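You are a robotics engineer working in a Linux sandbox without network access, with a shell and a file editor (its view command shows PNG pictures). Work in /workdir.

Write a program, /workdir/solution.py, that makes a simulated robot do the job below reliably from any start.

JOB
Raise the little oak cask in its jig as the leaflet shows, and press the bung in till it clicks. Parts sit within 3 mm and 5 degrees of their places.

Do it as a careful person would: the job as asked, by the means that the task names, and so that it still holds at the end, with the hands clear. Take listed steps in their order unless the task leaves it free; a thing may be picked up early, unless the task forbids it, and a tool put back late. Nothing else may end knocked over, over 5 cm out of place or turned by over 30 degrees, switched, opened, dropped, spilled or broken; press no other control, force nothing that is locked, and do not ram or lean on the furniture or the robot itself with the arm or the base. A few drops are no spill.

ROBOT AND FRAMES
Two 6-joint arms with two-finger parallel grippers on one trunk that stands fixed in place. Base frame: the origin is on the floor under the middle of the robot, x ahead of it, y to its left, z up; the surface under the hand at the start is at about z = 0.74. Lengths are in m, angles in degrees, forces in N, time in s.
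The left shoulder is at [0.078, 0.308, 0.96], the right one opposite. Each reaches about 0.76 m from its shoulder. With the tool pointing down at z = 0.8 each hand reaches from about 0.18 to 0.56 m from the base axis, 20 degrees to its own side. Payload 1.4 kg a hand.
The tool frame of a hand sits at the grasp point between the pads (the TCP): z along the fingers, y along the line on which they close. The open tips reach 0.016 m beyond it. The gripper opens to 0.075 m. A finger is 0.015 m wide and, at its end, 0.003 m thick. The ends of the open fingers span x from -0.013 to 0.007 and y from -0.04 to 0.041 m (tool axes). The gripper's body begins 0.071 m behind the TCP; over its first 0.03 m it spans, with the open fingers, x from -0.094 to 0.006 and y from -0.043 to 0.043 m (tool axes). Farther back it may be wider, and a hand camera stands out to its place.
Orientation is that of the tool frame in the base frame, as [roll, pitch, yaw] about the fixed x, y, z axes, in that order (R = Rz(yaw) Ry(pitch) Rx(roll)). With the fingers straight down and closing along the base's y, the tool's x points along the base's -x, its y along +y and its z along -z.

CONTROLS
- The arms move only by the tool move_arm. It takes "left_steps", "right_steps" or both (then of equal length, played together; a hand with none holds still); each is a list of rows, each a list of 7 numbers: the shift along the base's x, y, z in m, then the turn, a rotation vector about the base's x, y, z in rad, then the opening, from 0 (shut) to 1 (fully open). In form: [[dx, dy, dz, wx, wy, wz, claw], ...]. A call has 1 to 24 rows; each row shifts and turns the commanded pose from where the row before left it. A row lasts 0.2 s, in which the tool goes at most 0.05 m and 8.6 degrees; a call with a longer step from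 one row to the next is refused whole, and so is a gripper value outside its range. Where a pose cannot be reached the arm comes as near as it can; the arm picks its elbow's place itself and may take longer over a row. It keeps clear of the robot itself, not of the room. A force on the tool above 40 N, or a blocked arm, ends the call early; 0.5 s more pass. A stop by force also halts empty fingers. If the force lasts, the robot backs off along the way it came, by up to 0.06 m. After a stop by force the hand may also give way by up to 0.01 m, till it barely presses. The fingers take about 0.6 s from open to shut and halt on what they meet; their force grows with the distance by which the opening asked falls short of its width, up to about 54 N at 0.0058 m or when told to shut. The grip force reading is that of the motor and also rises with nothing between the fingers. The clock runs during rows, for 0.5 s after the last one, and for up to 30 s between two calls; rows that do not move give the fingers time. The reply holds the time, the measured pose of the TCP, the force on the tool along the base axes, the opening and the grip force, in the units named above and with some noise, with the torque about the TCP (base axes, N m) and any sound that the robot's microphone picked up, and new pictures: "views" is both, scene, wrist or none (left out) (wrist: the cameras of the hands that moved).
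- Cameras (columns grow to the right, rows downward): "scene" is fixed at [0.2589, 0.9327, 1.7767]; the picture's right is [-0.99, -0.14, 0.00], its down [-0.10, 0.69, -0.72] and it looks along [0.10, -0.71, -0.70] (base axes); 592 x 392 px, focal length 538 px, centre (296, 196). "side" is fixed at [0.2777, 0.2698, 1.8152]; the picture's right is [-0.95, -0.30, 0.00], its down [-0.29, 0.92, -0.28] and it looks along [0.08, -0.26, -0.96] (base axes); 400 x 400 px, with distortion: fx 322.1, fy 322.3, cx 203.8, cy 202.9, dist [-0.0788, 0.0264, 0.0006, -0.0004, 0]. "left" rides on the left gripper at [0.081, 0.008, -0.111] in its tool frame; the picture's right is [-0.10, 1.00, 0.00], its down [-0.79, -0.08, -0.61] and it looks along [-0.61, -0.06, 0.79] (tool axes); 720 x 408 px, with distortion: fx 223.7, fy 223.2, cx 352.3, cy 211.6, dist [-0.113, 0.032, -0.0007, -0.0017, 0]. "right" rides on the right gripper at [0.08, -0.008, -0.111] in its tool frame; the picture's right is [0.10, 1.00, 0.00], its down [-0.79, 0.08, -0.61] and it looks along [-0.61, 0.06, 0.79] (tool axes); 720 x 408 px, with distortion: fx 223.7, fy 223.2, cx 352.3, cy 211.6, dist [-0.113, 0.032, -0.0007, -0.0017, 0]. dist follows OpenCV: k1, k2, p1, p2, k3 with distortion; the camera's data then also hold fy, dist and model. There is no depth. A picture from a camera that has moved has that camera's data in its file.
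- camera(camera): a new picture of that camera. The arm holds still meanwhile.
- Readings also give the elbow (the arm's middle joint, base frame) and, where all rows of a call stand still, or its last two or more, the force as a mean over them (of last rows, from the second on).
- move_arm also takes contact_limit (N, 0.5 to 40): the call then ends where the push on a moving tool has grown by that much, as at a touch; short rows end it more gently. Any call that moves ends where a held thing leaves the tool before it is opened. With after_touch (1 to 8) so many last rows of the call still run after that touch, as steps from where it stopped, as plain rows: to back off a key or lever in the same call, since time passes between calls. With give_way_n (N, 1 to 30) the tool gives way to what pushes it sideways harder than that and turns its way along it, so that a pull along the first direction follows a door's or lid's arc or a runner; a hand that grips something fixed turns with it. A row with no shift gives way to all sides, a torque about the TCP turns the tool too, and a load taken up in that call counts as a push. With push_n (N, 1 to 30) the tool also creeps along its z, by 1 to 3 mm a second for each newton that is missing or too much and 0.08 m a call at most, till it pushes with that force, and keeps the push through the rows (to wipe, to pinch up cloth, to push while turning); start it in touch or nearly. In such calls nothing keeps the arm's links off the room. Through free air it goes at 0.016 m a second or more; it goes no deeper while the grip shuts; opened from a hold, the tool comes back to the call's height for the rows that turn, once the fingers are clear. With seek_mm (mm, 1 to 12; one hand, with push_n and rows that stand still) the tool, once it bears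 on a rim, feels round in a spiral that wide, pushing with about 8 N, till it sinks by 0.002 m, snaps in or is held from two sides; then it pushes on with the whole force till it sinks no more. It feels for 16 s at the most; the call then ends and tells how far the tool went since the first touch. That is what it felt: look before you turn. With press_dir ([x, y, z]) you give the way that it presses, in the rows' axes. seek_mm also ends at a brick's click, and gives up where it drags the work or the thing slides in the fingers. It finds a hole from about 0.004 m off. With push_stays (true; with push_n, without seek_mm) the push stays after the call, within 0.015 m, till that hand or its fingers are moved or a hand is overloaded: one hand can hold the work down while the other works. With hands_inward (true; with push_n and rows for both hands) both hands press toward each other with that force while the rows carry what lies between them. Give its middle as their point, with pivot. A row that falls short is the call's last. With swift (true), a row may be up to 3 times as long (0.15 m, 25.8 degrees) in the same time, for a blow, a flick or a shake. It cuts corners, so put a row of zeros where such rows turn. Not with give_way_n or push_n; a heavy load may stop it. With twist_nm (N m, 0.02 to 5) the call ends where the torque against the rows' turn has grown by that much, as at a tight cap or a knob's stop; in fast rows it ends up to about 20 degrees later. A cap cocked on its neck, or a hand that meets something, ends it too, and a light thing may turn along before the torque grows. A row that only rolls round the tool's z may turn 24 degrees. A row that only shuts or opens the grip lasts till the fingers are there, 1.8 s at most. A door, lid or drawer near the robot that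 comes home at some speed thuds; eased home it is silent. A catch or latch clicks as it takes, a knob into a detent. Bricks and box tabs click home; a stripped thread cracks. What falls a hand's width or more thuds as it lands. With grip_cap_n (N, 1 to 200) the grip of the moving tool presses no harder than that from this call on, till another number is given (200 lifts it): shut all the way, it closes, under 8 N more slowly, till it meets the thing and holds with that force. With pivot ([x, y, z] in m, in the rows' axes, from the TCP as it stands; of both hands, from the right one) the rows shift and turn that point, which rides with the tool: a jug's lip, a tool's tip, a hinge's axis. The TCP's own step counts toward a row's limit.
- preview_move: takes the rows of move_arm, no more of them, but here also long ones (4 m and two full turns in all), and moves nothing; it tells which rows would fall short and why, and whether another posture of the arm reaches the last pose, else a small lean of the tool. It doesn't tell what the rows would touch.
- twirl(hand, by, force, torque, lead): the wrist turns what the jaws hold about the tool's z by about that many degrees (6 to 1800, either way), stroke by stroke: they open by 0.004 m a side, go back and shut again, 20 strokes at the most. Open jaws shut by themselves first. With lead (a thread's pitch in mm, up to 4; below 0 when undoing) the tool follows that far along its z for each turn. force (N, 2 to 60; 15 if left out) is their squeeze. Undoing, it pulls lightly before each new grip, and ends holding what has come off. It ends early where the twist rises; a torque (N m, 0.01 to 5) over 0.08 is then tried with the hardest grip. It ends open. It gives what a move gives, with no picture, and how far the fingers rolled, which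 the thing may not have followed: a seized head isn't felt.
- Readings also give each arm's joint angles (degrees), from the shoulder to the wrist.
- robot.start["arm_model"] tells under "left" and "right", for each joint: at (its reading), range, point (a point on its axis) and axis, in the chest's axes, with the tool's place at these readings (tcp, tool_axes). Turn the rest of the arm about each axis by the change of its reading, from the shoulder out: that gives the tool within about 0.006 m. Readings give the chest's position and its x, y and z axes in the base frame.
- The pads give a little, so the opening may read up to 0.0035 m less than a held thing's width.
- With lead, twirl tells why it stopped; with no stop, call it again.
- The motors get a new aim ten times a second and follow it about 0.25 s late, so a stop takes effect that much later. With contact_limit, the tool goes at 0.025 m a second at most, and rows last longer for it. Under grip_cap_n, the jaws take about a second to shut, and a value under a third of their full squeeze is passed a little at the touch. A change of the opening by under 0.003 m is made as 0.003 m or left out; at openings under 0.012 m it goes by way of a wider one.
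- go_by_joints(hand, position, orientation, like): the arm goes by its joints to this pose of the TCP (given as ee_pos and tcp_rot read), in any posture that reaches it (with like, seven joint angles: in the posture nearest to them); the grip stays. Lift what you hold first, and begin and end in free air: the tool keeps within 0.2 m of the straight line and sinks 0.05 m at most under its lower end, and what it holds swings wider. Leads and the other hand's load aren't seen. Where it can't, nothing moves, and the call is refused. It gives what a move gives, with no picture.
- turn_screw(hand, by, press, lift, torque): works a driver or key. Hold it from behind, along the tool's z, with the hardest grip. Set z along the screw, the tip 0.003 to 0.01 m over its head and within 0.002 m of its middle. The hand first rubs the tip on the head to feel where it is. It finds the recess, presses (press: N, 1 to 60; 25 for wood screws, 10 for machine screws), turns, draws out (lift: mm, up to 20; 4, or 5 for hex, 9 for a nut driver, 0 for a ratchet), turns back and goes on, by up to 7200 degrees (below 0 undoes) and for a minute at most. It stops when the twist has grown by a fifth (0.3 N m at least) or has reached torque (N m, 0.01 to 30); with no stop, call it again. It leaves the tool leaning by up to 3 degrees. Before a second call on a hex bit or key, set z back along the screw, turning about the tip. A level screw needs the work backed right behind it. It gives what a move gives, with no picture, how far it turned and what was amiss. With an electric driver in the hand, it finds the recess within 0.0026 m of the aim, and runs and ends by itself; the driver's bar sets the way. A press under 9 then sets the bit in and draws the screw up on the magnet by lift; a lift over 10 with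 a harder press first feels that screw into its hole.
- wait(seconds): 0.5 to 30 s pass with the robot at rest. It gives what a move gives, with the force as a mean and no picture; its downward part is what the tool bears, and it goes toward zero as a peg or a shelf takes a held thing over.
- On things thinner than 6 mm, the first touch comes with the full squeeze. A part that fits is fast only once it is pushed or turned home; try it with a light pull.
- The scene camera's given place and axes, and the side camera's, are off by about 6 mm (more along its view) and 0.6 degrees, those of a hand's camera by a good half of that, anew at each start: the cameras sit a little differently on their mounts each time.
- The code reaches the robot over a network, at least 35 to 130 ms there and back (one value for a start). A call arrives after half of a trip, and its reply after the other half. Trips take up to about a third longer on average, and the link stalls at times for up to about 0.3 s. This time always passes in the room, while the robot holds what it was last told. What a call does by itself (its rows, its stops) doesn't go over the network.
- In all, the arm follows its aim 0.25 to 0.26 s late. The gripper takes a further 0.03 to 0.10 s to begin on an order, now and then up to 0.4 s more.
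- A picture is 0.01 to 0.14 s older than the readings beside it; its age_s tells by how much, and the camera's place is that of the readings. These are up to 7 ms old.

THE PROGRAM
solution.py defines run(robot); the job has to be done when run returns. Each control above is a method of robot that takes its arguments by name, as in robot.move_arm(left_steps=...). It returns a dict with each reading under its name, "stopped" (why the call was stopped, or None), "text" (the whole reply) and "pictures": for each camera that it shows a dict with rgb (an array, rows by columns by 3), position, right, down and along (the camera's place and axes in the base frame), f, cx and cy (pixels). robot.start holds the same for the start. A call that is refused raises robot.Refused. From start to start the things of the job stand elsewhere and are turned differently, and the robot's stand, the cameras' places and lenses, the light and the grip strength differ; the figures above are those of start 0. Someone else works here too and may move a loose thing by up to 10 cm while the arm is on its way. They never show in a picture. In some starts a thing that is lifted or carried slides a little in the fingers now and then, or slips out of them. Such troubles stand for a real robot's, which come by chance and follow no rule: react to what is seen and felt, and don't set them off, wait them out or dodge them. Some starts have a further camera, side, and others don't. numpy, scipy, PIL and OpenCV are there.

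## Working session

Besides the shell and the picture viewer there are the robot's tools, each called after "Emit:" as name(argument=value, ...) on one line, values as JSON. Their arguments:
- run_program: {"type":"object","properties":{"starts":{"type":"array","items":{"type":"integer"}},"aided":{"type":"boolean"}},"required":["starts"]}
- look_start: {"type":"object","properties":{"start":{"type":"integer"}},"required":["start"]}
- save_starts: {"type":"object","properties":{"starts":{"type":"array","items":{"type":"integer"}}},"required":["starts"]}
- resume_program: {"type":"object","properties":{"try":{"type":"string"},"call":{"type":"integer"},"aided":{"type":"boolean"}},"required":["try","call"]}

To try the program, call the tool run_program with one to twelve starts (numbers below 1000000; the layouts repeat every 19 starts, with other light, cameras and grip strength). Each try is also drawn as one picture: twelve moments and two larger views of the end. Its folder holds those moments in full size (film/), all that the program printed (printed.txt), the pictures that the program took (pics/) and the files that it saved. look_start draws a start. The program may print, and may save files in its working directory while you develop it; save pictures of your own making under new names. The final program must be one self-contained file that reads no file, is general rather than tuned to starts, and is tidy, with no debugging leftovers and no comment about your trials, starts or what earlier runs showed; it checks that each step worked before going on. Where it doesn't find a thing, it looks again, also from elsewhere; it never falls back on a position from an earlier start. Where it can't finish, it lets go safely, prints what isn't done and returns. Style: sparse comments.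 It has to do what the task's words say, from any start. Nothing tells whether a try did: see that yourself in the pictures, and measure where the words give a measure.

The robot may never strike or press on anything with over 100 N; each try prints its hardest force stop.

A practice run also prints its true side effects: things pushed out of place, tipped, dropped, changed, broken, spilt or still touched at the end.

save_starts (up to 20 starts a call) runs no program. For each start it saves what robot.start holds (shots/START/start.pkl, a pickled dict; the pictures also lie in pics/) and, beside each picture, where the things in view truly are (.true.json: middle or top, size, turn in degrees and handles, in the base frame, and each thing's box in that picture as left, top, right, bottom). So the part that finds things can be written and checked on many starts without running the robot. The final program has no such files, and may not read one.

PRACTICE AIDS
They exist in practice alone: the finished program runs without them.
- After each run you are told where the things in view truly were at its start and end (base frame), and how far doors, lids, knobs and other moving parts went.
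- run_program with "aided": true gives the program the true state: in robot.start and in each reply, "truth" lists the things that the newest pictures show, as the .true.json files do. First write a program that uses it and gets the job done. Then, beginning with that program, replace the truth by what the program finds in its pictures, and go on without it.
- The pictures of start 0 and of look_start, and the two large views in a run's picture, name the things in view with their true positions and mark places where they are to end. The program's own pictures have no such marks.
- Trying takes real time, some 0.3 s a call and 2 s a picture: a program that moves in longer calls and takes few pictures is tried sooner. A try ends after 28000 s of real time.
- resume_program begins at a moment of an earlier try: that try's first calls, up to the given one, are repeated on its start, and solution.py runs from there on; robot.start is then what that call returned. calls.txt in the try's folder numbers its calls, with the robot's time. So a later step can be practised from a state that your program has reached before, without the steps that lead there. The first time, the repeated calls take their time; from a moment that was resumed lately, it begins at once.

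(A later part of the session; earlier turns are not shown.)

```bash
cd /workdir && cat src/j_move.py src/k_grip.py src/z_run.py
```

```text
ROOM = 0.018


def grasp(top, yaw, lean, depth):
    """Tool pose with the pads centred on the point top and reaching that far below it."""
    outline = finger_outline(0)
    corners = np.r_[outline[2::-1, 0], outline[:3, 1]] @ downward(0, lean).T
    edge = np.vstack([np.linspace(a, b, 30) for a, b in zip(corners, corners[1:])])
    level = edge[:, 2].min() + depth
    touching = edge[edge[:, 2] <= level, 0]
    return pose(top, turn('z', yaw)) @ pose((-(touching.min() + touching.max()) / 2, 0, -level), downward(0, lean))


class Mover(Bench):
    """Plans and makes the moves through free air."""

    def obstacles(self, but=None):
        return crust([t for t in self.things if t is not but and not t.held])

    def strain(self, hand, tools, width, points, tight=0.005):
        """How awkward each tool pose is: near the end of the arm's reach or near things. Infinite if it cannot be."""
        shape, tools = tools.shape[:-2], tools.reshape(-1, 4, 4)
        q = hand.solve(tools)
        slack = np.nan_to_num([(hand.chain.margin(q) - 2) / 10, (q[:, 2] - 26) / 28, (78 - abs(q[:, 4] - 90)) / 25,
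                               q[:, 0] * 0 + 1, q[:, 0] * 0 + 1], nan=-1)
        ok = slack.min(0) > 0
        if ok.any():
            slack[3, ok] = clearance(finger_solids(width), tools[ok], points, tight) / tight
            slack[4, ok] = (clearance(hand.body, tools[ok], points, 0.02) - 0.004) / 0.014
        cost = (np.maximum(1 - slack, 0) ** 2).sum(0) + 0.05 * ((q[:, 4] - 90) ** 2 + 0.3 * q[:, 5] ** 2) / 50 ** 2
        return np.where(slack.min(0) > 0, cost, np.inf).reshape(shape)

    def route(self, hand, goal):
        """Postures to pass through so that the hand and its load keep clear of everything."""
        solids = hand.body + finger_solids(max(hand.width, hand.opening))
        if hand.held:
            solids.append(Solid(apply(hand.held.local, hand.held.mesh.dots)))
        points, other = self.obstacles(), hand.mate
        bones, ends, rng = skeleton(other.chain, other.q), np.array([hand.q, goal]), np.random.default_rng(0)

        def room(path):
            apart = cdist(skeleton(hand.chain, path).reshape(-1, 3), bones).reshape(len(path), -1).min(1)
            return np.minimum(clearance(solids, hand.tool(path), points, ROOM + 0.002, TABLE_Z + 0.022), apart - 0.11)

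        def free(a, b, wanted):
            path = between(a, b, 1.5)
            need = (at_ends - 0.002 + 0.0007 * np.abs(path[:, None] - ends).max(2)).min(1)
            return (room(path) > np.minimum(need, wanted)).all()

        def exits(q, wanted):
            moves = rng.uniform(-1, 1, (300, 6)) * [0.09, 0.08, 0.08, 0.25, 0.25, 0.25] + [-0.06, 0, 0.07, 0, 0, 0]
            tools = nudge(hand.tool(q), moves * rng.uniform(0.15, 1.5, (300, 1)))
            near = hand.solve(tools)
            near = np.r_[[q], near[(hand.chain.margin(near) > 3) & (near[:, 2] > 26) & (tools[:, 0, 3] > 0.24)][:90]]
            return near[room(near) > wanted][:30]

        at_ends = room(ends)
        for wanted in ROOM, 0.7 * ROOM, 0.45 * ROOM:
            if free(*ends, wanted):
                return ends
            nodes = np.vstack([ends] + [exits(q, wanted) for q in ends])
            length, tried = cdist(*[nodes * [2, 2, 1.5, 1, 1, 0.5]] * 2) + 8, np.eye(len(nodes), dtype=bool)
            for _ in range(400):
                way, before = [1], dijkstra(length, indices=0, return_predecessors=True)[1]
                while way[0] > 0:
                    way.insert(0, before[way[0]])
                if way[0] < 0:
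                    break
                for a, b in zip(way, way[1:]):
                    if not (tried[a, b] or free(nodes[a], nodes[b], wanted)):
                        length[a, b] = length[b, a] = np.inf
                        break
                    tried[a, b] = True
                else:
                    return nodes[way]
        raise Halted('no clear way')

    def travel(self, hand, T, **options):
        goal = hand.solve(T)
        if hand.chain.margin(goal) < 1:
            raise Halted('a pose was out of reach')
        way, path = self.route(hand, goal), []
        for a, b in zip(way, way[1:]):
            if np.abs(b - a).max() > 0:
                length = norm(np.diff(hand.tool(between(a, b, 3))[:, :3, 3], axis=0), axis=1).sum()
                path += list(a + (b - a) * eased(int(max(length / 0.028, np.abs(b - a).max() / 5.5)) + 3)[:, None])
        if path:
            hand.follow(path, **options)

    def park(self, hand):
        shoulder = hand.chain.point[0]
        T = pose(shoulder + (0.25, 0.4 * shoulder[1], 0.1), downward(60 * shoulder[1], 12))
        if norm(gap(hand.tool(), T)[:3]) > 0.05:
            self.travel(hand, T, rest=0)

    def view(self, hand, at, distance, elevation, turn_by=0):
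        """Goes to where the hand's camera has a clear sight of a point, from about that direction."""
        heading = turn_by + 90 * (at[1] - hand.chain.point[0, 1])
        options = box(range(-90, 91, 10), range(35, 86, 5), (12, 20, 28), np.array([0.85, 1, 1.15]) * distance)
        eyes = [pose(at - d * downward(h, 90 - e)[:, 2], downward(h, 90 - e - up)) for h, e, up, d in options]
        tools = np.array(eyes) @ pose(-hand.mount[:3, 3])
        wanted = (((options - (heading, elevation, 20, distance)) / (60, 25, 25, 0.4 * distance)) ** 2).sum(1)
        cost = wanted + self.strain(hand, tools, OPEN, self.obstacles(), 0.025)
        self.travel(hand, tools[cost.argmin()])

    def sight(self, hand, places):
        """Learns how the camera sits against the dark fingers, which several backdrops together show in full."""
        shots = [hand.robot.start['pictures'][hand.name]]
        for y in places:
            self.view(hand, np.array([0.45, y, TABLE_Z]), 0.42, 62)
            hand.photo()
            shots.append(hand.reply['pictures'][hand.name])
        align(self.est, hand, Picture(*shots), [Fingers(hand)], rough=True)

    def inspect(self, hand, x, y, distance, turn_by, elevation):
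        self.view(hand, np.array([x, y, TABLE_Z]), distance, elevation, turn_by)
        self.scan(hand, hand.photo(), y)

    def survey(self, kinds, thorough=False):
        """Looks the table over till these kinds are all found, from other sides where the first looks do not do."""
        for hand in self.left, self.right:
            self.park(hand)
        for turn_by, elevation, x in (0, 62, 0.45), (20, 72, 0.5), (-20, 60, 0.4), (0, 80, 0.58):
            for hand, places in (self.right, (-0.06, -0.26, -0.44)), (self.left, (0.02, 0.18, 0.33)):
                if thorough:
                    self.sight(hand, places[::-1])
                for y in places:
                    if thorough or self.missing(kinds):
                        self.inspect(hand, x, y, 0.42, turn_by, elevation)
                self.park(hand)
            thorough = False
        if self.missing(kinds):
            raise Failed('could not find: ' + ', '.join(self.missing(kinds)))

    def seek(self, hand, thing, near):
        """Finds a thing again that may no longer be where it was, looking first near that point."""
        if thing.kind == 'stave':
            self.view(hand, thing.T[:3, 3] + (0, 0, 0.06), 0.3, 50)
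            self.watch(hand, thing)
            if thing.seen > 0.6:
                return
        self.things.remove(thing)
        self.lost = FALLEN.get(thing.kind, [thing.kind])[0]
        close = 0.2 if self.lost == 'bung' else 0.36
        for distance, turn_by, elevation in (close, 0, 68), (0.36, 25, 60), (0.36, -25, 75):
            if self.missing([self.lost]):
                self.inspect(hand, *near[:2], distance, turn_by, elevation)
        if self.missing([self.lost]):
            self.survey([self.lost])
class Ways:
    """Ways out of a seat: for each, a few poses of the thing from seated to free, and its drawback."""

    def __init__(self, poses, drawback=0):
        self.poses, self.drawback = np.array(poses), np.zeros(len(poses)) + drawback


def spins(*yaws):
    return [pose(R=turn('z', yaw)) for yaw in yaws]


def level_ways(poses, *heights):
    return Ways([[raised(T, h * MM) for h in heights] for T in poses])


def within(T, shift_mm, turn_deg):
    """Weights that make a miss of the given size along the axes of T count as one."""
    return both(T[:3, :3].T) / spread(shift_mm, turn_deg)[:, None]


def offset(seat, T):
    """Shift in mm and turn in degrees of a pose against its seat, along the seat's axes."""
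    return gap(np.eye(4), inv(seat) @ T) / spread(1, 1)


def slant(seat, T):
    return np.degrees(np.arccos(min(seat[:3, 2] @ T[:3, 2], 1)))


def footing(thing):
    """The pose that a thing has in the fingers; they level a fallen one, and draw a racked stave upright."""
    T = thing.T
    level = pose((*T[:2, 3], TABLE_Z), turn('z', bearing(T)))
    if thing.kind in FALLEN:
        return level
    lean = offset(level, T)[4]
    return T @ pose(R=turn('y', -lean)) if thing.kind == 'stave' and 2 < abs(lean) < 15 else T


class Hold:
    """How a kind of thing is held: the possible tool poses on it, the opening to come with, and the squeeze.

    The fingers may be leeway mm off in height, and go up to reserve mm deeper once they have lost such a thing.
    """

    def __init__(self, grips, drawback, opening, width, force, leeway=2, reserve=0):
        self.grips, self.drawback, self.leeway, self.reserve = np.array(grips), np.array(drawback), leeway, reserve
        self.opening, self.width, self.force = opening * MM, width * MM, force


class Handler(Mover):
    """Takes things up, sets them down and presses on them."""

    def effort(self, hand, seat, ways, grips, opening, points):
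        """For each grip, the strain of the best of the ways, and which way that is."""
        cost = self.strain(hand, (seat @ ways.poses)[:, :, None] @ grips, opening, points).max(1)
        cost += ways.drawback[:, None]
        return cost.min(0), cost.argmin(0)

    def settle(self, hand, goal, tolerance, things, rounds=3):
        """Looks and trims till the held thing, or else the tool, is at goal()."""
        for turns in range(rounds + 1):
            self.watch(hand, *things)
            if turns == rounds or not hand.trim(goal(), tolerance, hand.held.local if hand.held else np.eye(4)):
                return

    def convey(self, hand, T):
        """Moves the held thing straight to a pose."""
        hand.through(T @ inv(hand.held.local))
        if norm(gap(hand.held.T, T)[:3]) > 0.013:
            raise Setback('something is in the way')

    def lower(self, hand, goal, stairs, things=()):
        """Brings the held thing down to goal(stair) stair by stair, setting it right on each."""
        thing = hand.held
        for stair, tolerance, rounds in stairs:
            if norm(gap(thing.T, goal(stair))[:3]) > 0.014:
                self.convey(hand, goal(stair))
            self.settle(hand, lambda: goal(stair), within(goal(stair), tolerance, [1.3, 1.3, 2]), things, rounds)
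            note('stair', stair, offset(goal(stair), thing.T), thing.seen)
            self.make_sure(hand)

    def shut(self, hand, thing, hold, force):
        hand.relax()
        hand.held, hand.hold, hand.lost = thing, hold, False
        hand.fingers(0, grip_cap_n=force)
        hand.fingers(0)

    def take(self, hand, thing, way, grip, hold):
        """Grips a thing and lifts it along a way."""
        grip = raised(grip, -min(1.5 * hand.fumbles, hold.reserve) * MM)
        hand.opening = min(hold.opening + 2 * norm(((footing(thing) - thing.T) @ grip)[:3, 3]), OPEN)
        self.travel(hand, footing(thing) @ way[2] @ grip)
        self.watch(hand, thing)
        if thing.hidden:
            self.view(hand, thing.T[:3, 3], 0.2, 85)
            self.watch(hand, thing)
            self.travel(hand, footing(thing) @ way[2] @ grip)
        there = thing.seen > 0.4
        for T, tolerance, rounds in (way[1], [4, 4, 6], 1), (way[0], [1.8, 1.8, hold.leeway], 3):
            if not there:
                hand.through(footing(thing) @ way[2] @ grip)
                self.seek(hand, thing, thing.T[:3, 3])
                raise Setback('it has been moved')
            hand.through(footing(thing) @ T @ grip)
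            self.settle(hand, lambda: footing(thing) @ T @ grip, within(thing.T, tolerance, 2.5), [thing], rounds)
            there = thing.seen > 0.4 or thing.hidden
        home = thing.home = footing(thing)
        miss = offset(hand.T, home @ way[0] @ grip) * [1, 0, 1, 0, 1, 0]
        if norm(miss[:3]) > 2 + hold.leeway:
            hand.through(home @ way[2] @ grip)
            raise Setback('the fingers do not get to their place')
        self.shut(hand, thing, hold, hold.force)
        note('grip', thing.kind, miss, hand.width)
        thing.put(hand.T @ twist(miss * spread(1, 1)) @ inv(grip), np.zeros(6), hand)
        thing.shake(spread([1.5, 0.7, 1], [1.5, 1.5, 2]))
        if not self.grips(hand):
            raise Setback('the fingers have missed it')
        lifted = home @ way[1] @ inv(thing.local)
        for _ in range(3):
            hand.through(lifted)
            self.check(hand)
            firm = offset(thing.T, hand.T)[2] - grip[2, 3] / MM < 1.5 + hold.leeway
            if firm and offset(home @ way[1], thing.T)[2] > -12:
                hand.through(home @ way[2] @ inv(thing.local))
                return
            note('jam', firm, offset(home, thing.T))
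            if not firm:
                hand.fumbles += hold.reserve > 0
                break
            # It is cocked: bring its top back over its foot.
            lifted = pose(-thing.T[:3, 2] * (1, 1, 0) * grip[2, 3]) @ lifted
        hand.through(home @ way[0] @ inv(thing.local))
        self.release(hand, spread(2, 2))
        hand.through(home @ way[2] @ grip)
        raise Setback('it is jammed, or barely in the fingers')

    def check(self, hand):
        thing = hand.held
        thing.shake(spread(0.5, 1))
        self.watch(hand)
        note('held', thing.kind, thing.seen, thing.shown, hand.width, gap(np.eye(4), inv(thing.local)) / spread(1, 1))
        self.make_sure(hand)

    def grips(self, hand):
        return not hand.lost and abs(hand.width - hand.hold.width) < 0.0035

    def holds(self, hand):
        return self.grips(hand) and (hand.held.seen > 0.35 or hand.held.hidden)

    def make_sure(self, hand):
        if not self.holds(hand):
            raise Setback('it is not in the fingers as it should be')

    def release(self, hand, sigma):
        thing = hand.held
        for _ in range(3):
            with suppress(Halted):
                hand.relax()
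                hand.fingers(hand.hold.opening)
                break
        hand.held = None
        thing.put(thing.T, sigma, follows=thing.motion())

    def touch(self, spot, yaws, things):
        """Sets the shut fingertips just above a spot, given by spot(), and returns the hand."""
        tips = np.array([grasp(np.zeros(3), yaw, lean, 0) for yaw, lean in box(yaws, range(15, 66, 5))])
        ways, hands = level_ways(spins(0), 5, 30), [h for h in (self.left, self.right) if not h.held]
        cost = np.array([self.effort(h, pose(spot()), ways, tips, 0, self.obstacles())[0] for h in hands])
        if cost.min() == np.inf:
            raise Failed('a part that has to be pressed is out of reach')
        hand, tip = hands[cost.min(1).argmin()], tips[cost.min(0).argmin()]
        note('touch', hand.name, cost.min(), np.degrees(np.arccos(-tip[2, 2])))
        self.park(hand.mate)
        hand.fingers(0, grip_cap_n=54)
        self.travel(hand, raised(pose(spot()), 0.025) @ tip)
        self.watch(hand, *things)
        hand.through(raised(pose(spot()), 0.006) @ tip)
        self.settle(hand, lambda: raised(pose(spot()), 0.003) @ tip, within(np.eye(4), [1, 1, 2.5], 4), things, 2)
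        return hand
def run(robot):
    job, left = Cooper(robot), list(STEPS)
    try:
        while left:
            job.attempt(*left[0])
            del left[0]
        print('The cask is raised, and the bung is home.')
    except Exception as trouble:
        print(f'Stopped: {trouble}. Not done: {", ".join(label(name) for _, name in left)}.')
    job.withdraw()
```

```bash
cd /workdir && sed -n 262,335p src/l_job.py; cat src/g_hand.py; cat src/c_arm.py
```

```text
            taking = [self.effort(hand, footing(t), ways_out(t), STAVE.grips, 0.02, points)[0] for t in staves]
            for row, slot in zip(cost, later):
                placing = self.effort(hand, self.seat(slot), slot_ways(slot), STAVE.grips, 0.02, points)[0]
                row[:] = np.minimum(row, (placing + taking).min(1))
        others = (np.delete(cost, k, 1) for k in range(len(staves)))
        return {t: rest[linear_sum_assignment(rest)].sum() for t, rest in zip(staves, others)}

    def stand(self, azimuth):
        """Takes a stave from a rack and stands it in the groove between the foot hoop and the bottom."""
        def seat():
            return self.seat(azimuth)

        def groove():
            hoop, bottom = (offset(seat(), t.T)[0] + RING / MM for t in floor)
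            along = 0.5 - wrap(azimuth) / 220
            if len(beside) == 2:
                shifts = [offset(self.seat(a), self.ring[a].T @ pose((0, 0, 0.05)))[1] for a in beside]
                along = np.clip(np.mean(shifts), -2, 2)
            return seat() @ in_ring(min((hoop + bottom) / 2 + 0.2, hoop + 0.5), along, 0)

        floor = [self.fitted[name] for name in ('foot hoop', 'bottom')]
        beside = [a for a in self.ring if abs(wrap(a - azimuth)) == 40]
        near = floor + [self.fitted[name] for name in ['waist hoop'] + beside]
        ways, away = slot_ways(azimuth), -np.diff(np.array(neighbours(azimuth), int))[0]
        for neighbour in beside:
            self.plumb(neighbour)
        prospects = {} if self.left.held or self.right.held else self.prospects(azimuth)
        hand = self.fetch(self.spare('stave'), STAVE, seat(), ways, prospects.get)
        thing = hand.held
        way = self.bring(hand, seat, ways)
        for T in way[:1:-1] if len(beside) == 2 else []:
            self.lower(hand, lambda _: groove() @ T, [(0, [2, 1.2, 4], 2)], near)
        self.convey(hand, groove() @ way[1])
        sidestep = away * np.clip(0.8 + 0.5 * away * self.skew(), 0.4, 2.5)
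        for stair in (21, [0.7, 1, 2.5], 3), (13, [1, 1.3, 2.5], 1), (6, [1.2, 1, 3], 1):
            self.lower(hand, lambda up: groove() @ in_ring(0, sidestep * (up > 10), up - 5) @ way[0], [stair], near)
            if any(self.slumps(a) for a in beside):
                raise Setback('a neighbour has been pushed in')
        note('floor', offset(seat(), groove())[:2], *[offset(self.jig.T, t.T)[:3] for t in floor], sidestep)
        miss = offset(seat(), thing.T)
        if miss[2] > (8.5 if slant(self.jig.T, floor[1].T) > 3 else 11.5) or norm(miss[:2]) > 5:
            raise Setback('the stave does not go into the groove')
        self.let_go(hand, azimuth, groove(), STAVE_PLAY, 0.022, near)

    def slumps(self, azimuth):
        return self.ring[azimuth].seen > 0.5 and offset(self.seat(azimuth), self.ring[azimuth].T)[4] < -4

    def plumb(self, azimuth, least_seen=0):
        """Makes sure that a stave stands. One that leans in is drawn back, one that hangs high is pressed down."""
        stave = self.ring[azimuth]
        if stave.seen >= least_seen and not self.slumps(azimuth) and abs(offset(self.seat(azimuth), stave.T)[2]) < 2.5:
            return
        for _ in range(4):
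            self.examine(stave, azimuth)
            miss = offset(self.seat(azimuth), stave.T)
            if stave.seen < 0.4:
                break
            if self.slumps(azimuth):
                hand = self.touch(lambda: apply(stave.T, (-0.018, 0, 0.126)), range(-90, 91, 15), [stave])
                free = clearance(finger_solids(0), hand.T, apply(stave.T, stave.mesh.dots))[0]
                hand.through(pose(polar(free - 0.13 * np.radians(miss[4]) + 0.002, azimuth)) @ hand.T, step=0.004)
            elif miss[2] > 2.5:
                hand = self.touch(lambda: apply(stave.T, (0, 0, STAVE_HEIGHT)), range(-90, 91, 15), [stave])
                hand.through(raised(hand.T, -0.012 - miss[2] * MM))
            else:
                stave.seat(stave.T, STAVE_PLAY, self.jig)
                return
            hand.rise(0.04)
        raise Failed('a stave does not stand in its place')

    def girth(self, height, radius):
        """Points on the outside of the staves at that height, in the jig's frame."""
        arc = np.array([polar(radius, a) + (0, 0, height) for a in (-13, 13)]) * MM - (RING, 0, 0)
        return np.vstack([apply(inv(self.jig.T) @ self.ring[a].T, arc) for a in sorted(self.ring)]) * (1, 1, 0)
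SAG = np.array([0, 0.04, 0, 0.22, 0.18, 0])
LONGEST_TAP = np.array([1, 0.8, 0.9, 1, 1.2, 1.5])
STIFFNESS, LONGEST_LEAD, WRIST_LEAD = np.radians([80, 80, 80, 10, 10, 10]), 10.5, 8.5
SLOP = np.array([0.09, 0.07, 0.07, 0.1, 0.08, 0.1])


class Hand(Arm):
    """An arm whose true place is learnt from its camera: joint offsets, sag, its stand and the camera's seat."""

    def __init__(self, robot, name, est):
        super().__init__(robot, name)
        self.est, self.held, self.fumbles = est, None, 0
        self.mount = inv(self.aim) @ camera_pose(robot.start['pictures'][name])
        self.offset, self.sag, self.slop, self.stand, self.tip, self.seat = (est.add(np.array(sigma)) for sigma in (
            [0.6, 0.9, 0.6, 3, 1.5, 3], [0, 0.04, 0.06, 0.15, 0.12, 0], SLOP,
            spread([13, 4, 5], [0.3, 0.8, 0]), spread(1, 0), spread(2.6, 0.3)))
        cube = apply(self.mount, box((-0.012, 0.012), (-0.012, 0.012), (-0.024, 0)))
        self.body = BODY + [Solid(cube)]

    def read(self, reply):
        before = self.motor
        super().read(reply)
        moved = np.maximum(np.abs(self.motor - before) - 0.1, 0)
        self.est.fade(self.slop, np.exp(-moved / 15 - moved.sum() / 60 - 0.01), SLOP)

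    def errors(self):
        """What is to be added to the joint angles, and the poses that go before and after the chain."""
        x, foot = self.est.x, pose(self.chain.point[0])
        angles = x[self.offset] + x[self.slop] + (SAG + x[self.sag]) * self.torque(self.q)
        return angles, foot @ twist(x[self.stand]) @ inv(foot), twist(x[self.tip])

    def tool(self, q=None):
        angles, before, after = self.errors()
        return before @ self.chain.fk((self.q if q is None else q) + angles) @ after

    T = property(tool)

    def solve(self, T):
        angles, before, after = self.errors()
        return self.chain.ik(inv(before) @ T @ inv(after)) - angles

    def camera(self):
        return self.tool() @ self.mount @ twist(self.est.x[self.seat])

    def motion(self):
        """How the tool moves with each estimated value."""
        J, T = np.zeros((6, len(self.est.x))), self.tool()
        angles, before, _ = self.errors()
        joints = at_origin(before[:3, 3]) @ both(before[:3, :3]) @ self.chain.jacobian(self.q + angles, np.zeros(3))
        J[:, self.offset] = J[:, self.slop] = joints
        J[:, self.sag] = joints * self.torque(self.q)
        J[:, self.stand], J[:, self.tip] = at_origin(self.chain.point[0]), at_origin(T[:3, 3]) @ both(T[:3, :3])
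        return J

    def camera_motion(self):
        J, T = self.motion(), self.camera()
        J[:, self.seat] = at_origin(T[:3, 3]) @ both(T[:3, :3])
        return J

    def through(self, *poses, step=0.008, **options):
        """Goes along straight lines from pose to pose, in rows of about that length."""
        path = []
        for a, b in zip((self.tool(),) + poses, poses):
            v = gap(a, b)
            path += list(self.solve(nudge(a, v * eased(int(max(norm(v[:3]) / step, norm(v[3:]) / 0.04)) + 2)[:, None])))
        if self.chain.margin(np.array(path)).min() < 0.3:
            raise Halted('a pose was out of reach')
        self.follow(path, **options)

    def rise(self, height):
        """Goes straight up, tipping the tool away from the shoulder as far as the arm's reach calls for."""
        side = np.cross(self.T[:3, 3] - self.chain.point[0], (0, 0, 1))
        tools = nudge(raised(self.T, height), np.outer(np.radians(range(0, 25, 2)), np.r_[0, 0, 0, side / norm(side)]))
        q = self.solve(tools)
        self.through(tools[np.argmax((self.chain.margin(q) > 1) & (q[:, 2] > 28))])

    def bear(self, posture, at, force):
        """Presses down at a point: the shoulder drives, and the other joints keep their posture and take their share.

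        What is too much for the wrist is taken off it by pushing a little ahead as well.
        """
        angles, before, _ = self.errors()
        leads = np.degrees(self.chain.jacobian(self.q + angles, apply(inv(before), at))[:3]) / STIFFNESS
        share, ahead = -force * leads[2], (at - self.chain.point[0])[:2] @ leads[:2]
        share -= ahead / ahead[3] * max(share[3] - WRIST_LEAD, 0)
        shoulder = np.eye(6)[1]
        aim = np.where(shoulder, self.motor, posture) + self.lead(self.motor, shoulder * (force > 0)) + share
        self.send([np.clip(aim, self.motor - LONGEST_LEAD, self.motor + LONGEST_LEAD)] * 3)

    def trim(self, goal, weights, at=np.eye(4), tries=7):
        """Taps the joints till the weighted miss of a frame that rides with the tool is below one.

        Returns the number of taps.
        """
        choices = (np.arange(1, 64)[:, None] >> np.arange(6)) & 1
        for taps in range(tries):
            miss = gap(self.T @ at, goal)
            if norm(miss[:3]) > 0.014 or norm(miss[3:]) > np.radians(4):
                self.through(goal @ inv(at))
                return taps + 1
            miss = weights @ miss
            J = weights @ self.chain.jacobian(self.q, (self.chain.fk(self.q) @ at)[:3, 3])
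            A = J * choices[:, None]
            steps = np.linalg.solve(A.transpose(0, 2, 1) @ A + 0.2 * np.eye(6), (miss @ A)[..., None])[..., 0]
            scatter = choices * (SCATTER + 0.15 * np.abs(steps)) * norm(J, axis=0)
            left = norm(miss - steps @ J.T, axis=1)
            cost = np.where(left < 0.75 * norm(miss), left ** 2 + 0.5 * (scatter ** 2).sum(1), np.inf)
            if norm(miss) < 1 or cost.min() == np.inf:
                return taps
            step = steps[cost.argmin()] * choices[cost.argmin()]
            self.tap(step / max(np.abs(step / LONGEST_TAP).max(), 1))
        return tries


def eased(count):
    t = np.linspace(0, 1, count + 1)[1:]
    return 0.5 * t + 0.5 * t * t * (3 - 2 * t)
OPEN = 0.075
MASSES = np.array([1.0, 0.45, 0.4, 0.6])
# For each joint, in degrees and degrees per N m of load: its lag in motion, the kick that frees it, and its droop.
FRICTION = np.array([(0.33, 0.46, 0.49, 0.51, 0.55, 0.54), (0, 0.11, 0.09, 0.65, 1.36, 0)])
STICTION = np.array([(0.35, -0.2, 0.8, 1.0, 1.15, 1.1), (0, 0.3, 0.2, 1.0, 2.4, 0)])
DROOP = np.array([0, 0.04, 0.07, 0.11, 0.9, 0])
# Its free play, how far it goes for a degree of kick beyond that, and the scatter of such a step.
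PLAY = np.array([0.175, 0.075, 0.01, 0.03, 0.1, 0.07])
GAIN = np.array([1, 0.7, 0.6, 0.5, 0.57, 0.57])
SCATTER = np.array([0.1, 0.13, 0.25, 0.14, 0.07, 0.08])
# How closely it comes to rest where it should.
RESTING = np.array([0.15, 0.27, 0.45, 0.42, 0.2, 0.2])


class Halted(Exception):
    """The robot ended a call early."""


class Arm:
    """One arm, driven in joint space so that the joints' friction and play can be made up for."""

    def __init__(self, robot, name):
        self.robot, self.name = robot, name
        self.chain = Chain(robot.start['arm_model'][name], pose(robot.start['chest position']))
        self.aim, self.doubt, self.mate = self.reading(robot.start), np.zeros((6, 6)), None
        self.q = self.motor = self.angles(robot.start)
        self.reply, self.width, self.opening = robot.start, robot.start[name + '_width'], OPEN
        self.lag, self.kick = np.zeros((2, 6)), np.zeros((2, 6))
        self.heard, self.lost = '', False

    def reading(self, reply):
        return pose(reply[self.name + '_ee_pos'], turn('xyz', reply[self.name + '_tcp_rot']))

    def angles(self, reply):
        """The motors' angles, refined by the reading of the tool's pose."""
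        q, noise = np.array(reply[self.name + '_joint angles'])[Chain.USED], spread(0.17, 0.04)
        miss, J = gap(self.chain.fk(q), self.reading(reply)), self.chain.jacobian(q) / noise[:, None]
        return q + np.linalg.solve(J.T @ J + np.eye(6) / 0.035 ** 2, J.T @ (miss / noise))

    def read(self, reply):
        self.reply, self.width = reply, reply[self.name + '_width']
        before, self.motor = self.motor, self.angles(reply)
        moved = np.where(np.abs(self.motor - before) > 0.08, self.motor - before, 0)
        self.q = self.motor + np.clip(self.q - before - moved, -PLAY, PLAY)

    def call(self, rows, **options):
        rows = [[*np.array(v, float).tolist(), float(self.opening / OPEN)] for v in rows]
        reply = self.robot.move_arm(**{self.name + '_steps': rows}, **options)
        self.read(reply)
        self.heard += reply.get('heard') or ''
        if reply['stopped']:
            self.lost |= 'left the tool' in reply['stopped']
            self.mate.read(reply)
            self.mate.forget()
        if reply['stopped'] or 'out of reach' in reply['text']:
            self.forget()
            raise Halted(reply['stopped'] or 'a pose was out of reach')

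    def forget(self):
        """A stop leaves the commanded pose at about the measured one."""
        self.aim, self.doubt = self.reading(self.reply), np.diag(spread(2, 0.4) ** 2)

    def recall(self, miss, moved):
        """Where the joints come to rest tells where the commanded pose really is."""
        H = inv(self.chain.jacobian(self.q))[moved]
        gain = self.doubt @ H.T @ inv(H @ self.doubt @ H.T + np.diag(RESTING[moved] ** 2))
        self.aim, self.doubt = nudge(self.aim, gain @ miss[moved]), self.doubt - gain @ H @ self.doubt

    def send(self, aims, **options):
        rows = []
        aims = np.clip(aims, *(self.chain.range + (0.3, -0.3)).T)
        aims[:, 2] = np.maximum(aims[:, 2], 22)
        for T in self.chain.fk(aims):
            v = gap(self.aim, T)
            for left in range(int(max(norm(v[:3]) / 0.048, norm(v[3:]) / 0.145)) + 1, 0, -1):
                v = gap(self.aim, T) / left
                # The robot takes rows to 0.1 mm and 0.01 degrees.
                rows.append(np.r_[v[:3].round(4), np.radians(np.degrees(v[3:]).round(2))])
                self.aim = nudge(self.aim, rows[-1])
        for part in np.array_split(rows, (len(rows) + 23) // 24):
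            self.call(part, **options)

    def torque(self, q):
        """Rough torque of the arm's own weight about each joint."""
        T, p, axes = self.chain.frames(q)
        wrist = apply(T, self.chain.wrist)
        middles = np.array([(p[2] + p[3]) / 2, (p[3] + wrist) / 2, wrist, apply(T, (-0.04, 0, -0.1))])
        carried = np.arange(6)[:, None] <= np.arange(2, 6)
        levers = ((middles - p[:, None]) * (MASSES * carried)[..., None]).sum(1)
        return (np.cross(levers, (0, 0, -9.81)) * axes).sum(1)

    def lead(self, q, way=0, table=FRICTION):
        """How far the aim has to be ahead of each motor to move it this way, or to leave it at ease."""
        load = self.torque(q)
        return way * (table[0] + table[1] * np.abs(load)) - DROOP * load

    def follow(self, path, rest=3, **options):
        """Goes along joint angles, one for each row, leading every joint by its lag."""
        aims, last, begun, way = [], self.q, self.q, np.zeros(6)
        for q in path:
            now = np.where(np.abs(q - last) > 0.02, np.sign(q - last), way)
            begun, way = np.where(now == way, begun, last), now
            side = (way > 0).astype(int), np.arange(6)
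            lead = self.lead(q, way) + np.where(way == 0, self.motor - self.q, way * PLAY + self.lag[side])
            aims += [q + lead] if aims else [last + lead, q + lead]
            last = q
        self.send(aims + aims[-1:] * rest, **options)
        moved = (self.motor - begun) * way > 0.5
        self.q = np.where(moved, self.motor - way * PLAY, self.q)
        if rest and np.abs(last - self.q).max() < 2.5:
            self.recall(self.q - last, moved)
        if rest and np.abs(last - self.q).max() < 1.2:
            self.lag[side] += 0.06 * moved * (last - self.q)

    def tap(self, change):
        """Small steps of some joints, each by a kick that lasts one row."""
        way, before = np.sign(change), self.motor
        side = (way > 0).astype(int), np.arange(6)
        goal = np.where(way == 0, before, self.q + change + way * PLAY)
        size = np.abs(goal - before)
        kick = before + self.lead(goal, way, STICTION) + way * (size / GAIN + self.kick[side])
        rest = goal + self.lead(goal)
        rest[0] = kick[0]
        self.send([kick, rest, rest])
        self.kick *= 0.98
        self.kick[side] += np.abs(way) * np.clip(0.5 * (size - (self.motor - before) * way), -0.15, 0.15)
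        self.kick = np.clip(self.kick, -0.4, 0.7)

    def relax(self):
        self.send([self.motor + self.lead(self.motor)])

    def fingers(self, opening, **options):
        self.opening = min(opening, OPEN)
        self.call(np.zeros((2, 6)), **options)

    def clicked(self):
        return 'snap' in self.heard or 'click' in self.heard

    def photo(self):
        self.call(np.zeros((1, 6)), views='wrist')
        return Picture(self.reply['pictures'][self.name])
```

```bash
cd /workdir && cat exp/devrun.py exp/inject.py exp/askew.py; cat go.sh mk.py final.py; cat t66.py; cat t56.py
```

```text
import pickle,time,sys,types,traceback,os
np.set_printoptions(precision=1,suppress=True,linewidth=250)
LOG=[];NOTE=[];SHOTS=[];BASE=[0]
RESUME=None;UNTIL=99
def note(*a):
    NOTE.append((BASE[0]+len(LOG),)+a);open('notes.txt','a').write(' '.join([str(BASE[0]+len(LOG))]+['%.4g'%v if isinstance(v,float) else str(v) for v in a])+'\n')
def logged(robot):
    def wrap_(f):
        def g(**k):
            r=f(**k);LOG.append((k,{a:b for a,b in r.items() if a not in('pictures','text') }));return r
        return g
    robot.move_arm=wrap_(robot.move_arm)
_update=Bench.update
def update(self,hand,picture,things,rough=False):
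    _update(self,hand,picture,things,rough)
    SHOTS.append((BASE[0]+len(LOG),hand.name,hand.camera(),hand.tool(),hand.width,[(t.kind,t.T,t.seen,t.shown,t.held) for t in self.things+[t for t in things if t not in self.things]]))
Bench.update=update
_tap=Arm.tap;TAPS=[]
def tap(self,change):
    q,m=self.q,self.motor;_tap(self,change);TAPS.append((BASE[0]+len(LOG),self.name,q,change,self.q-q,self.motor-m))
Arm.tap=tap
_regain=Bench.regain
def regain(self,hand,picture,thing,sigma,guess=None):
    _regain(self,hand,picture,thing,sigma,guess)
    SHOTS.append((BASE[0]+len(LOG),hand.name,hand.camera(),hand.tool(),hand.width,[(t.kind,t.T,t.seen,t.shown,t.held) for t in self.things]))
Bench.regain=regain
class Un(pickle.Unpickler):
    def find_class(s,m,n): return globals()[n] if n in globals() and m.split('.')[0] not in('numpy','builtins','scipy') else super().find_class(m,n)
    def persistent_load(s,k): return s.robot if k=='robot' else s.robot.start if k=='reply' else MESH[k]
def save(job,robot,name):
    if not hasattr(sys.modules.get(__name__),'Cooper'): sys.modules[__name__]=types.SimpleNamespace(**globals())
    class P(pickle.Pickler):
        def persistent_id(s,o):
            if o is robot: return 'robot'
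            if o is job.left.reply or o is job.right.reply: return 'reply'
            if isinstance(o,Mesh): return next((k for k,m in MESH.items() if m is o),None)
    P(open(name,'wb')).dump((BASE[0]+len(LOG),job))
def run(robot):
    logged(robot);first=0
    if RESUME:
        u=Un(open(f'/workdir/runs/{RESUME[0]}/state{RESUME[1]}.pkl','rb'));u.robot=robot;BASE[0],job=u.load();first=RESUME[1]
    else: job=Cooper(robot)
    try:
        for k,(f,a) in enumerate([(job.attempt,s) for s in STEPS]):
            if first<=k<UNTIL:
                save(job,robot,f'state{k}.pkl');note('STEP',k,a[1:2],round(time.process_time()));f(*a)
            elif k==UNTIL: save(job,robot,f'state{k}.pkl');note('STEP',k)
    except Exception as e:
        save(job,robot,'state99.pkl');note('FAIL',repr(e),[(f.name,f.lineno) for f in traceback.extract_tb(e.__traceback__)][1:]);print(k,repr(e))
    finally:
        if UNTIL==99: job.withdraw()
        pickle.dump((SHOTS,LOG,NOTE),open('log.pkl','wb'));pickle.dump(TAPS,open('taps.pkl','wb'))
# practice only: lets go of a part on the way, to try the recovery
DROPS={};RNG=[None]
_bring=Cooper.bring;_follow=Arm.follow;ARMED=[None]
def bring(self,hand,seat,ways):
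    if RNG[0] is None: RNG[0]=np.random.default_rng(int(abs(self.left.robot.start['left_ee_pos'][0])*1e4))
    key=len(self.fitted)
    if hand.held.kind in DROP_KINDS and key not in DROPS: DROPS[key]=1;ARMED[0]=hand
    try: return _bring(self,hand,seat,ways)
    finally: ARMED[0]=None
def follow(self,path,rest=3,**o):
    if ARMED[0] is self:
        ARMED[0]=None;P=np.array([self.tool(q)[:3,3] for q in path]);ok=np.flatnonzero(norm(P[:,:2]-(.54,-.05),axis=1)>.1)
        if len(ok)>2:
            k=RNG[0].integers(2,max(4,ok[-1]+1));_follow(self,path[:k+1],0);self.fingers(self.hold.opening);self.lost=True;note('inject',self.held.T[:3,3]*1000)
            raise Halted('injected drop')
    return _follow(self,path,rest,**o)
Cooper.bring=bring;Arm.follow=follow
DROP_KINDS=FLAT
# practice only: parts are let go beside their seats, once each, to try the recovery
_lower=Cooper.lower;ASKEW={};ARNG=[None]
def lower(self,hand,goal,stairs,things=()):
    if ARNG[0] is None: ARNG[0]=np.random.default_rng(int(abs(self.left.robot.start['left_ee_pos'][0])*1e4)+SEED)
    n=len(self.fitted);rng=ARNG[0]
    if n in WHICH and n not in ASKEW and hand.held.kind!='stave' and rng.uniform()>PROB[n]: ASKEW[n]=1
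    if n in WHICH and n not in ASKEW and hand.held.kind!='stave':
        ASKEW[n]=1;lo,hi,up=WHICH[n];T=hand.held.T.copy();a=rng.uniform(0,360);d=rng.uniform(lo,hi)
        base=self.jig.T[:3,3]+(0,0,up*MM)+polar(d*MM,a);G=pose(base,turn('z',bearing(T)+(rng.choice([-6,6]) if n==1 else 0)))
        _lower(self,hand,lambda u:raised(G,u*MM),[(10,[2,2,3],1),(0,[1,1,1.5],1)],things);note('inject',hand.held.kind,d,a)
        hand.fingers(hand.hold.opening);hand.lost=True;raise Halted('injected drop')
    _lower(self,hand,goal,stairs,things)
Cooper.lower=lower;SEED=0
WHICH={0:(7,14,52),1:(0,1,2),2:(4,9,50),12:(9,15,145),13:(4,9,145),14:(3,7,145)}
PROB={0:0,1:0,2:.5,12:.5,13:.6,14:.6}
#!/bin/bash
# go.sh [UNTIL] [run step]
python3 mk.py abcdefghijklmnopq exp/devrun.py
[ -n "$1" ] && sed -i "s/UNTIL=99/UNTIL=$1/" solution.py
[ -n "$2" ] && sed -i "s/RESUME=None/RESUME=('$2',$3)/" solution.py && grep "STEP $3\b" runs/$2/notes.txt
python3 -c "import ast;ast.parse(open('solution.py').read())"
import sys,glob
# mk.py letters extra files...
fs=[f for f in sorted(glob.glob('src/*.py')) if f[4] in sys.argv[1]]+sys.argv[2:]
open('solution.py','w').write('\n\n'.join(open(f).read() for f in fs))
# builds the final solution.py: no notes
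import ast,glob,sys
src='\n\n'.join(open(f).read() for f in sorted(glob.glob('src/*.py')))
lines=src.split('\n');drop=set()
def dev(n):
    return isinstance(n,ast.Expr) and isinstance(n.value,ast.Call) and ast.unparse(n.value.func) in('note','self.leans') or isinstance(n,ast.FunctionDef) and n.name=='leans'
for node in ast.walk(ast.parse(src)):
    for field in('body','orelse'):
        b=getattr(node,field,None)
        if isinstance(b,list):
            for n in b:
                if dev(n): drop|=set(range(n.lineno-1,n.end_lineno+isinstance(n,ast.FunctionDef)))
            if b and all(map(dev,b)) and not dev(node):
                assert field=='orelse',b[0].lineno
                drop.add(b[0].lineno-2)
out='\n'.join(l for i,l in enumerate(lines) if i not in drop)
ast.parse(out);assert 'note(' not in out
open(sys.argv[1] if sys.argv[1:] else 'solution.py','w').write(out)
print(len(out.split('\n')),'lines; longest',max(map(len,out.split('\n'))))
from t60 import *
C=np.array([.5415,-.05]);rows=[]
for r in sys.argv[1:]:
  for d in sorted(glob.glob(f'runs/{r}_*')):
    try: S,L,N=shots(d[5:])
    except Exception as e: continue
    st={n[2]:n[0] for n in N if n[1]=='STEP'}
    if 14 not in st or 0 not in st: continue
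    ns=[(k,max(n for n in S if n<=st[k+1])) for k in range(4,14)]+[(12.5,max(n for n in S if n<=m[0])) for m in N if m[1]=='stair' and st[12]<m[0]<st[13]]
    for k,n in ns:
        s=S[n];pc=Picture(picture(d[5:],n,s[1],S));th=bodies(s);placed=[(t.mesh,t.T) for t in th]
        for i,t in enumerate(s[5]):
            if t[0]=='stave' and not t[4] and norm(t[1][:2,3]-C)<.07:
                a=round((np.degrees(np.arctan2(*(t[1][:2,3]-C)[::-1]))-20)/40)*40%360+20
                if k>=12 or a==ORDER[k-4]: rows.append((k,a,*crest(pc,s[2],placed,i),t[2],d[5:],n))
import collections
g=collections.defaultdict(list)
for r in rows: g[r[:2]].append(r)
for k,v in sorted(g.items()):
    a=np.array([r[2:5] for r in v]);m=a[:,1]>5
    if k[0]!=12.5 or k[1] in(140,220): print(k,len(v),m.sum(),'pts',np.percentile(a[:,1],[5,50]),'crest',np.percentile(a[m,0],[0,5,50]) if m.any() else '','seen',np.percentile(a[:,2],[0,5,50]))
from see import *
np.set_printoptions(precision=1,suppress=True,linewidth=220)
C=np.array([.5415,-.05])
def slot(c,a):
    d=np.array(c[:2])-C;u=np.array([np.cos(np.radians(a)),np.sin(np.radians(a))]);return np.array([d@u*1000-51,d@[-u[1],u[0]]*1000,(c[2]-.826)*1000])
for r in sys.argv[1:]:
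  for d in sorted(glob.glob(f'runs/{r}_*')):
    try: S,L,N=shots(d[5:])
    except Exception as e: continue
    st={n[2]:n[0] for n in N if n[1]=='STEP'}
    if 12 not in st or 13 not in st or 0 not in st: continue
    out=[]
    for n in sorted(S):
        if st[12]<=n<st[13]:
            s=S[n];h=[t for t in s[5] if t[4]]
            if not h or norm(h[0][1][:2,3]-C)>.09: continue
            t=[x['centre'] for x in true(L,n) if 'stave' in x['name']]
            e,x=error(L,s,h[0])
            if x is None: continue
            t=[c for c in t if c!=x['centre']]
            nb=[min((slot(c,a) for c in t),key=norm) for a in(140,220)]
            out.append((slot(x['centre'],180),e,nb))
    if not out: continue
    print(d[5:],'|',' '.join('z%d:%+.0f,%+.0f(%+.0f)'%(o[0][2],o[0][0],o[0][1],-o[1][1]) for o in [out[i] for i in sorted({0,len(out)//4,len(out)//2,len(out)-1})]),'| nb min',np.min([[o[2][0][0],o[2][1][0]] for o in out],0),'tan',out[0][2][0][1:2],out[0][2][1][1:2],[n[2][:12] for n in N if n[1]=='setback' and st[12]<=n[0]<st[13]])
```

```bash
cd /workdir && cat t60.py; cat t63.py; cat see.py; grep -n "def outline" -A48 src/d_mesh.py; ls runs | tail -30
```

```text
from see import *
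np.set_printoptions(precision=2,suppress=True,linewidth=220)
def crest(pc,cam,placed,i):
    o=Scene(pc.lens,cam,placed).outline(i);o=select(o,o['X'][:,2]>.138)
    if len(o['X'])<4: return np.nan,len(o['X'])
    d,s=pc.edges(o,2);m=np.minimum(2*s,1)*(abs(d)<1.3);return np.average(m,weights=o['border']+.1),len(d)
if __name__=='__main__':
  job=state('043_start120',13);est=job.est
  job.things=[t for t in job.things if t.kind in('jig','long rack','short rack') or t.carrier];ims=[]
  for n in sys.argv[1:]:
    f=glob.glob(f'runs/042_start120/pics/{n}_*.png')[0];hand=job.left if 'left' in f else job.right
    p=pic(f);pc=Picture(p);hand.q=hand.motor=hand.chain.ik(camera_pose(p)@inv(hand.mount));hand.width=.028
    est.fade(hand.slop,np.zeros(6),SLOP*2);x,P=est.x.copy(),est.P.copy()
    for t in job.fitted.values(): t.stir()
    align(est,hand,pc,job.things,[Fingers(hand)],True)
    for a in 180,140:
        if job.ring[a].seen<.65: job.regain(hand,pc,job.ring[a],spread(2,3))
    placed=[(t.mesh,t.T) for t in job.things+[Fingers(hand)]]
    print(n,' '.join('%d:%.2f/%.2f(%d)'%(a,t.seen,*crest(pc,hand.camera(),placed,job.things.index(t))) for a,t in job.ring.items()),offset(job.seat(180),job.ring[180].T))
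    im=zoomed(p,hand.camera(),[Still(t.mesh,t.T) for t in job.things],job.jig.T[:3,3]+(0,0,.09),520,(400,440));cv2.putText(im,n,(4,16),0,.6,(0,255,0),2);ims.append(im)
    est.x,est.P=x,P
  grid(ims,4)
from see import *
import builtins;builtins.note=lambda *a:None
np.set_printoptions(precision=1,suppress=True,linewidth=220)
ims=[];r=sys.argv[1]
for n in sys.argv[2:]:
    job=state('043_start116',4);est=job.est
    job.things=[t for t in job.things if t.kind in('jig','long rack','short rack') or t.carrier]
    f=glob.glob(f'runs/{r}/pics/{n}_*.png')[0];hand=job.left if 'left' in f else job.right
    p=pic(f);pc=Picture(p);hand.q=hand.motor=hand.chain.ik(camera_pose(p)@inv(hand.mount));hand.width=.02
    est.fade(hand.slop,np.zeros(6),SLOP*2);w=job.fitted['waist hoop'];w.put(job.seat('waist hoop'),spread(1.5,2),job.jig)
    for t in job.fitted.values(): t.stir()
    align(est,hand,pc,job.things,[Fingers(hand)],True)
    for _ in range(3): w.shake(spread(1.5,2));align(est,hand,pc,job.things,[Fingers(hand)],0)
    o=offset(job.seat('waist hoop'),w.T);print(n,o[:3],np.degrees(job.jig.T[:3,:2].T@w.T[:3,2]),round(w.seen,2),w.shown)
    im=zoomed(p,hand.camera(),[Still(t.mesh,t.T) for t in job.things],job.jig.T[:3,3]+(0,0,.04),500,(400,330));cv2.putText(im,str(n),(4,16),0,.6,(0,255,0),2);ims.append(im)
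grid(ims,4)
# see.py run calls [focus kind[:dz] | -] [f] [cols] [nodraw]
from zv import *
class Un(pickle.Unpickler):
    robot=None
    def find_class(s,m,n): return globals()[n] if n in globals() and m.split('.')[0] not in('numpy','builtins','scipy') else super().find_class(m,n)
    def persistent_load(s,k): return None if k in('robot','reply') else MESH[k]
def folder(r): return sorted(glob.glob(f'runs/{r}*'))[0]
def state(r,k): return Un(open(f'{folder(r)}/state{k}.pkl','rb')).load()[1]
def shots(r):
    S,L,N=pickle.load(open(folder(r)+'/log.pkl','rb'));return {s[0]:s for s in S if len(s[5])>1},L,N
def picture(r,n,h,S=None):
    fs=sorted(glob.glob(f'{folder(r)}/pics/*_{h}.png'),key=lambda f:int(os.path.basename(f).split('_')[0]))[1:];ns=[k for k in S if S[k][1]==h];return pic(fs[len(fs)-len(ns)+ns.index(n)])
def true(L,n,base=0):
    t=L[n-1-base][1].get('truth') or [];return t['things'] if isinstance(t,dict) else t
MID={'stave':(.004,0,.07),'bung':(0,0,.014),'head':(0,0,.0145),'bottom':(0,0,.017),'small hoop':(0,0,.008),'large hoop':(0,0,.007)}
def error(L,s,t):
    c=apply(t[1],MID[t[0]]);m=[x for x in true(L,s[0]) if t[0] in x['name']]
    if not m: return np.full(3,np.nan),None
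    x=min(m,key=lambda x:norm(c-x['centre']));return (c-x['centre'])*1000,x
def bodies(s):
    th=[]
    for k,T,*_ in s[5]: th.append(Still(MESH[k],T));th[-1].kind=k
    f=Still(hand_mesh(s[4]),s[3]);f.kind='fingers';return th+[f]
def rounded(v):
    v=np.array(v,float)[...,:6];return np.concatenate([v[...,:3].round(4),np.radians(np.degrees(v[...,3:]).round(2))],-1)
if __name__=='__main__':
    a=sys.argv+[None]*5;r=a[1];S,L,N=shots(r);ims=[];cols=int(a[5] or 3)
    for n in eval('['+a[2]+']'):
        n=max(k for k in S if k<=n);s=S[n];p=picture(r,n,s[1],S);th=bodies(s)
        if a[3] in(None,'-'):
            sc=Scene(Lens(p),s[2],[(t.mesh,t.T) for t in th])
            for i,t in enumerate(th): t.points=sc.outline(i)
            im=overlay(p,th[:-1],1.0)
        else:
            k,_,d=a[3].partition(':');T=s[3] if k=='tool' else next(t[1] for t in s[5] if t[4]) if k=='held' else min((t[1] for t in s[5] if t[0].startswith(k)),key=lambda T:norm((T-s[3])[:3,3]))
            d=eval(d or '0');im=zoomed(p,s[2],th,apply(T,np.array(d if np.ndim(d) else (0,0,d))*MM),float(a[4] or 700),draw=not a[6])
        cv2.putText(im,str(n),(4,16),0,.6,(0,255,0),2);ims.append(im)
    grid(ims,cols)
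154:    def outline(self, index, spacing=3.0):
155-        """Points on the visible edges of one mesh, with the step in colour to be expected across each."""
156-        mesh, C = self.placed[index]
157-        front = self.front[index][mesh.EF]
158-        edges = np.flatnonzero((front[:, 0] != front[:, 1]) | (front.all(1) & mesh.drawn))
159-        ends = apply(C, mesh.V[mesh.E[edges]])
160-        uv = self.lens.pixels(ends)
161-        ok = (ends[..., 2].min(1) > 0.015) & self.lens.inside(uv, -80).all(1)
162-        edges, uv = edges[ok], uv[ok]
163-        length = np.r_[0, np.cumsum(norm(uv[:, 1] - uv[:, 0], axis=1))]
164-        at = np.arange(spacing / 2, length[-1], spacing)
165-        k = np.searchsorted(length, at) - 1
166-        t = ((at - length[k]) / (length[k + 1] - length[k]))[:, None]
167-        a, b = mesh.V[mesh.E[edges[k]].T]
168-        X = a + (b - a) * t
169-        P = apply(C, X)
170-        uv = self.lens.pixels(P)
171-        d = self.lens.pixels(apply(C, X + (b - a) * 0.01)) - uv
172-        normal = d[:, ::-1] * [1, -1] / (norm(d, axis=1)[:, None] + 1e-12)
173-        ok = self.lens.inside(uv, 4)
174-        ok[ok] = self.cast(P[ok] / P[ok, 2:])[0] > P[ok, 2] - 4e-4
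175-        rise = apply(self.camera, P)[:, 2] - self.camera[2, 3]
176-        high = self.camera[2, 3] + rise - TABLE_Z > -0.07 * rise / norm(P, axis=1)
177-        out = select(dict(X=X, uv=uv, normal=normal, high=high), ok)
178-        beside = out['uv'][:, None] + out['normal'][:, None] * np.array([[-2.6], [-0.7], [0.7], [2.6]])
179-        face = self.cast(self.lens.rays(beside))[1].reshape(-1, 4)
180-        stuff = self.stuff[face]
181-        shade = SHADE[stuff] * (np.maximum(self.up[face], -0.2)[..., None] - 1)
182-        backdrop = ((stuff == TABLE) & out['high'][:, None])[..., None]
183-        colours = np.array([COLOUR[stuff] + shade * dim + backdrop * behind
184-                            for dim, behind in zip((1, 0.2, 0.6, 1, 0.2), BACKDROPS)])
185-        steps = np.einsum('k,vnkc->nvc', [-0.8, -0.2, 0.2, 0.8], colours)
186-        share = np.einsum('nkc,nc->nk', np.diff(colours[0], axis=1), steps[:, 0])
187-        rival = np.abs(share[:, ::2]).max(1)
188-        steps = steps @ CONTRAST.T
189-        out['step'], out['lone'], out['border'] = steps[:, 0], share[:, 1] > 2 * rival, stuff[:, 1] != stuff[:, 2]
190-        mirrored = steps[:, :1] * np.where((stuff == BLACK).any(1)[:, None, None], (1, 0, 0), 1)
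191-        steps = np.concatenate([steps, mirrored], 1)
192-        out['steps'] = np.where(norm(steps, axis=2, keepdims=True) > 0.7, steps, steps[:, :1])
193-        clear = (share[:, 1] > 0.8 * rival) & (norm(out['step'], axis=1) > 0.7)
194-        return select(out, clear & (stuff != HIDDEN).all(1))
195-
196-
197-def select(points, keep):
198-    return {k: v[keep] for k, v in points.items()}
199-
200-
201-def sample(image, uv):
202-    uv = uv.astype('f4')
040_start10
040_start100
040_start13
040_start15
040_start16
040_start19
040_start2
040_start20
041_start100
041_start101
041_start103
041_start105
041_start107
041_start109
042_start112
042_start113
042_start114
042_start115
042_start116
042_start117
042_start118
042_start119
042_start120
042_start121
042_start122
042_start123
043_start116
043_start119
043_start120
043_start123
```

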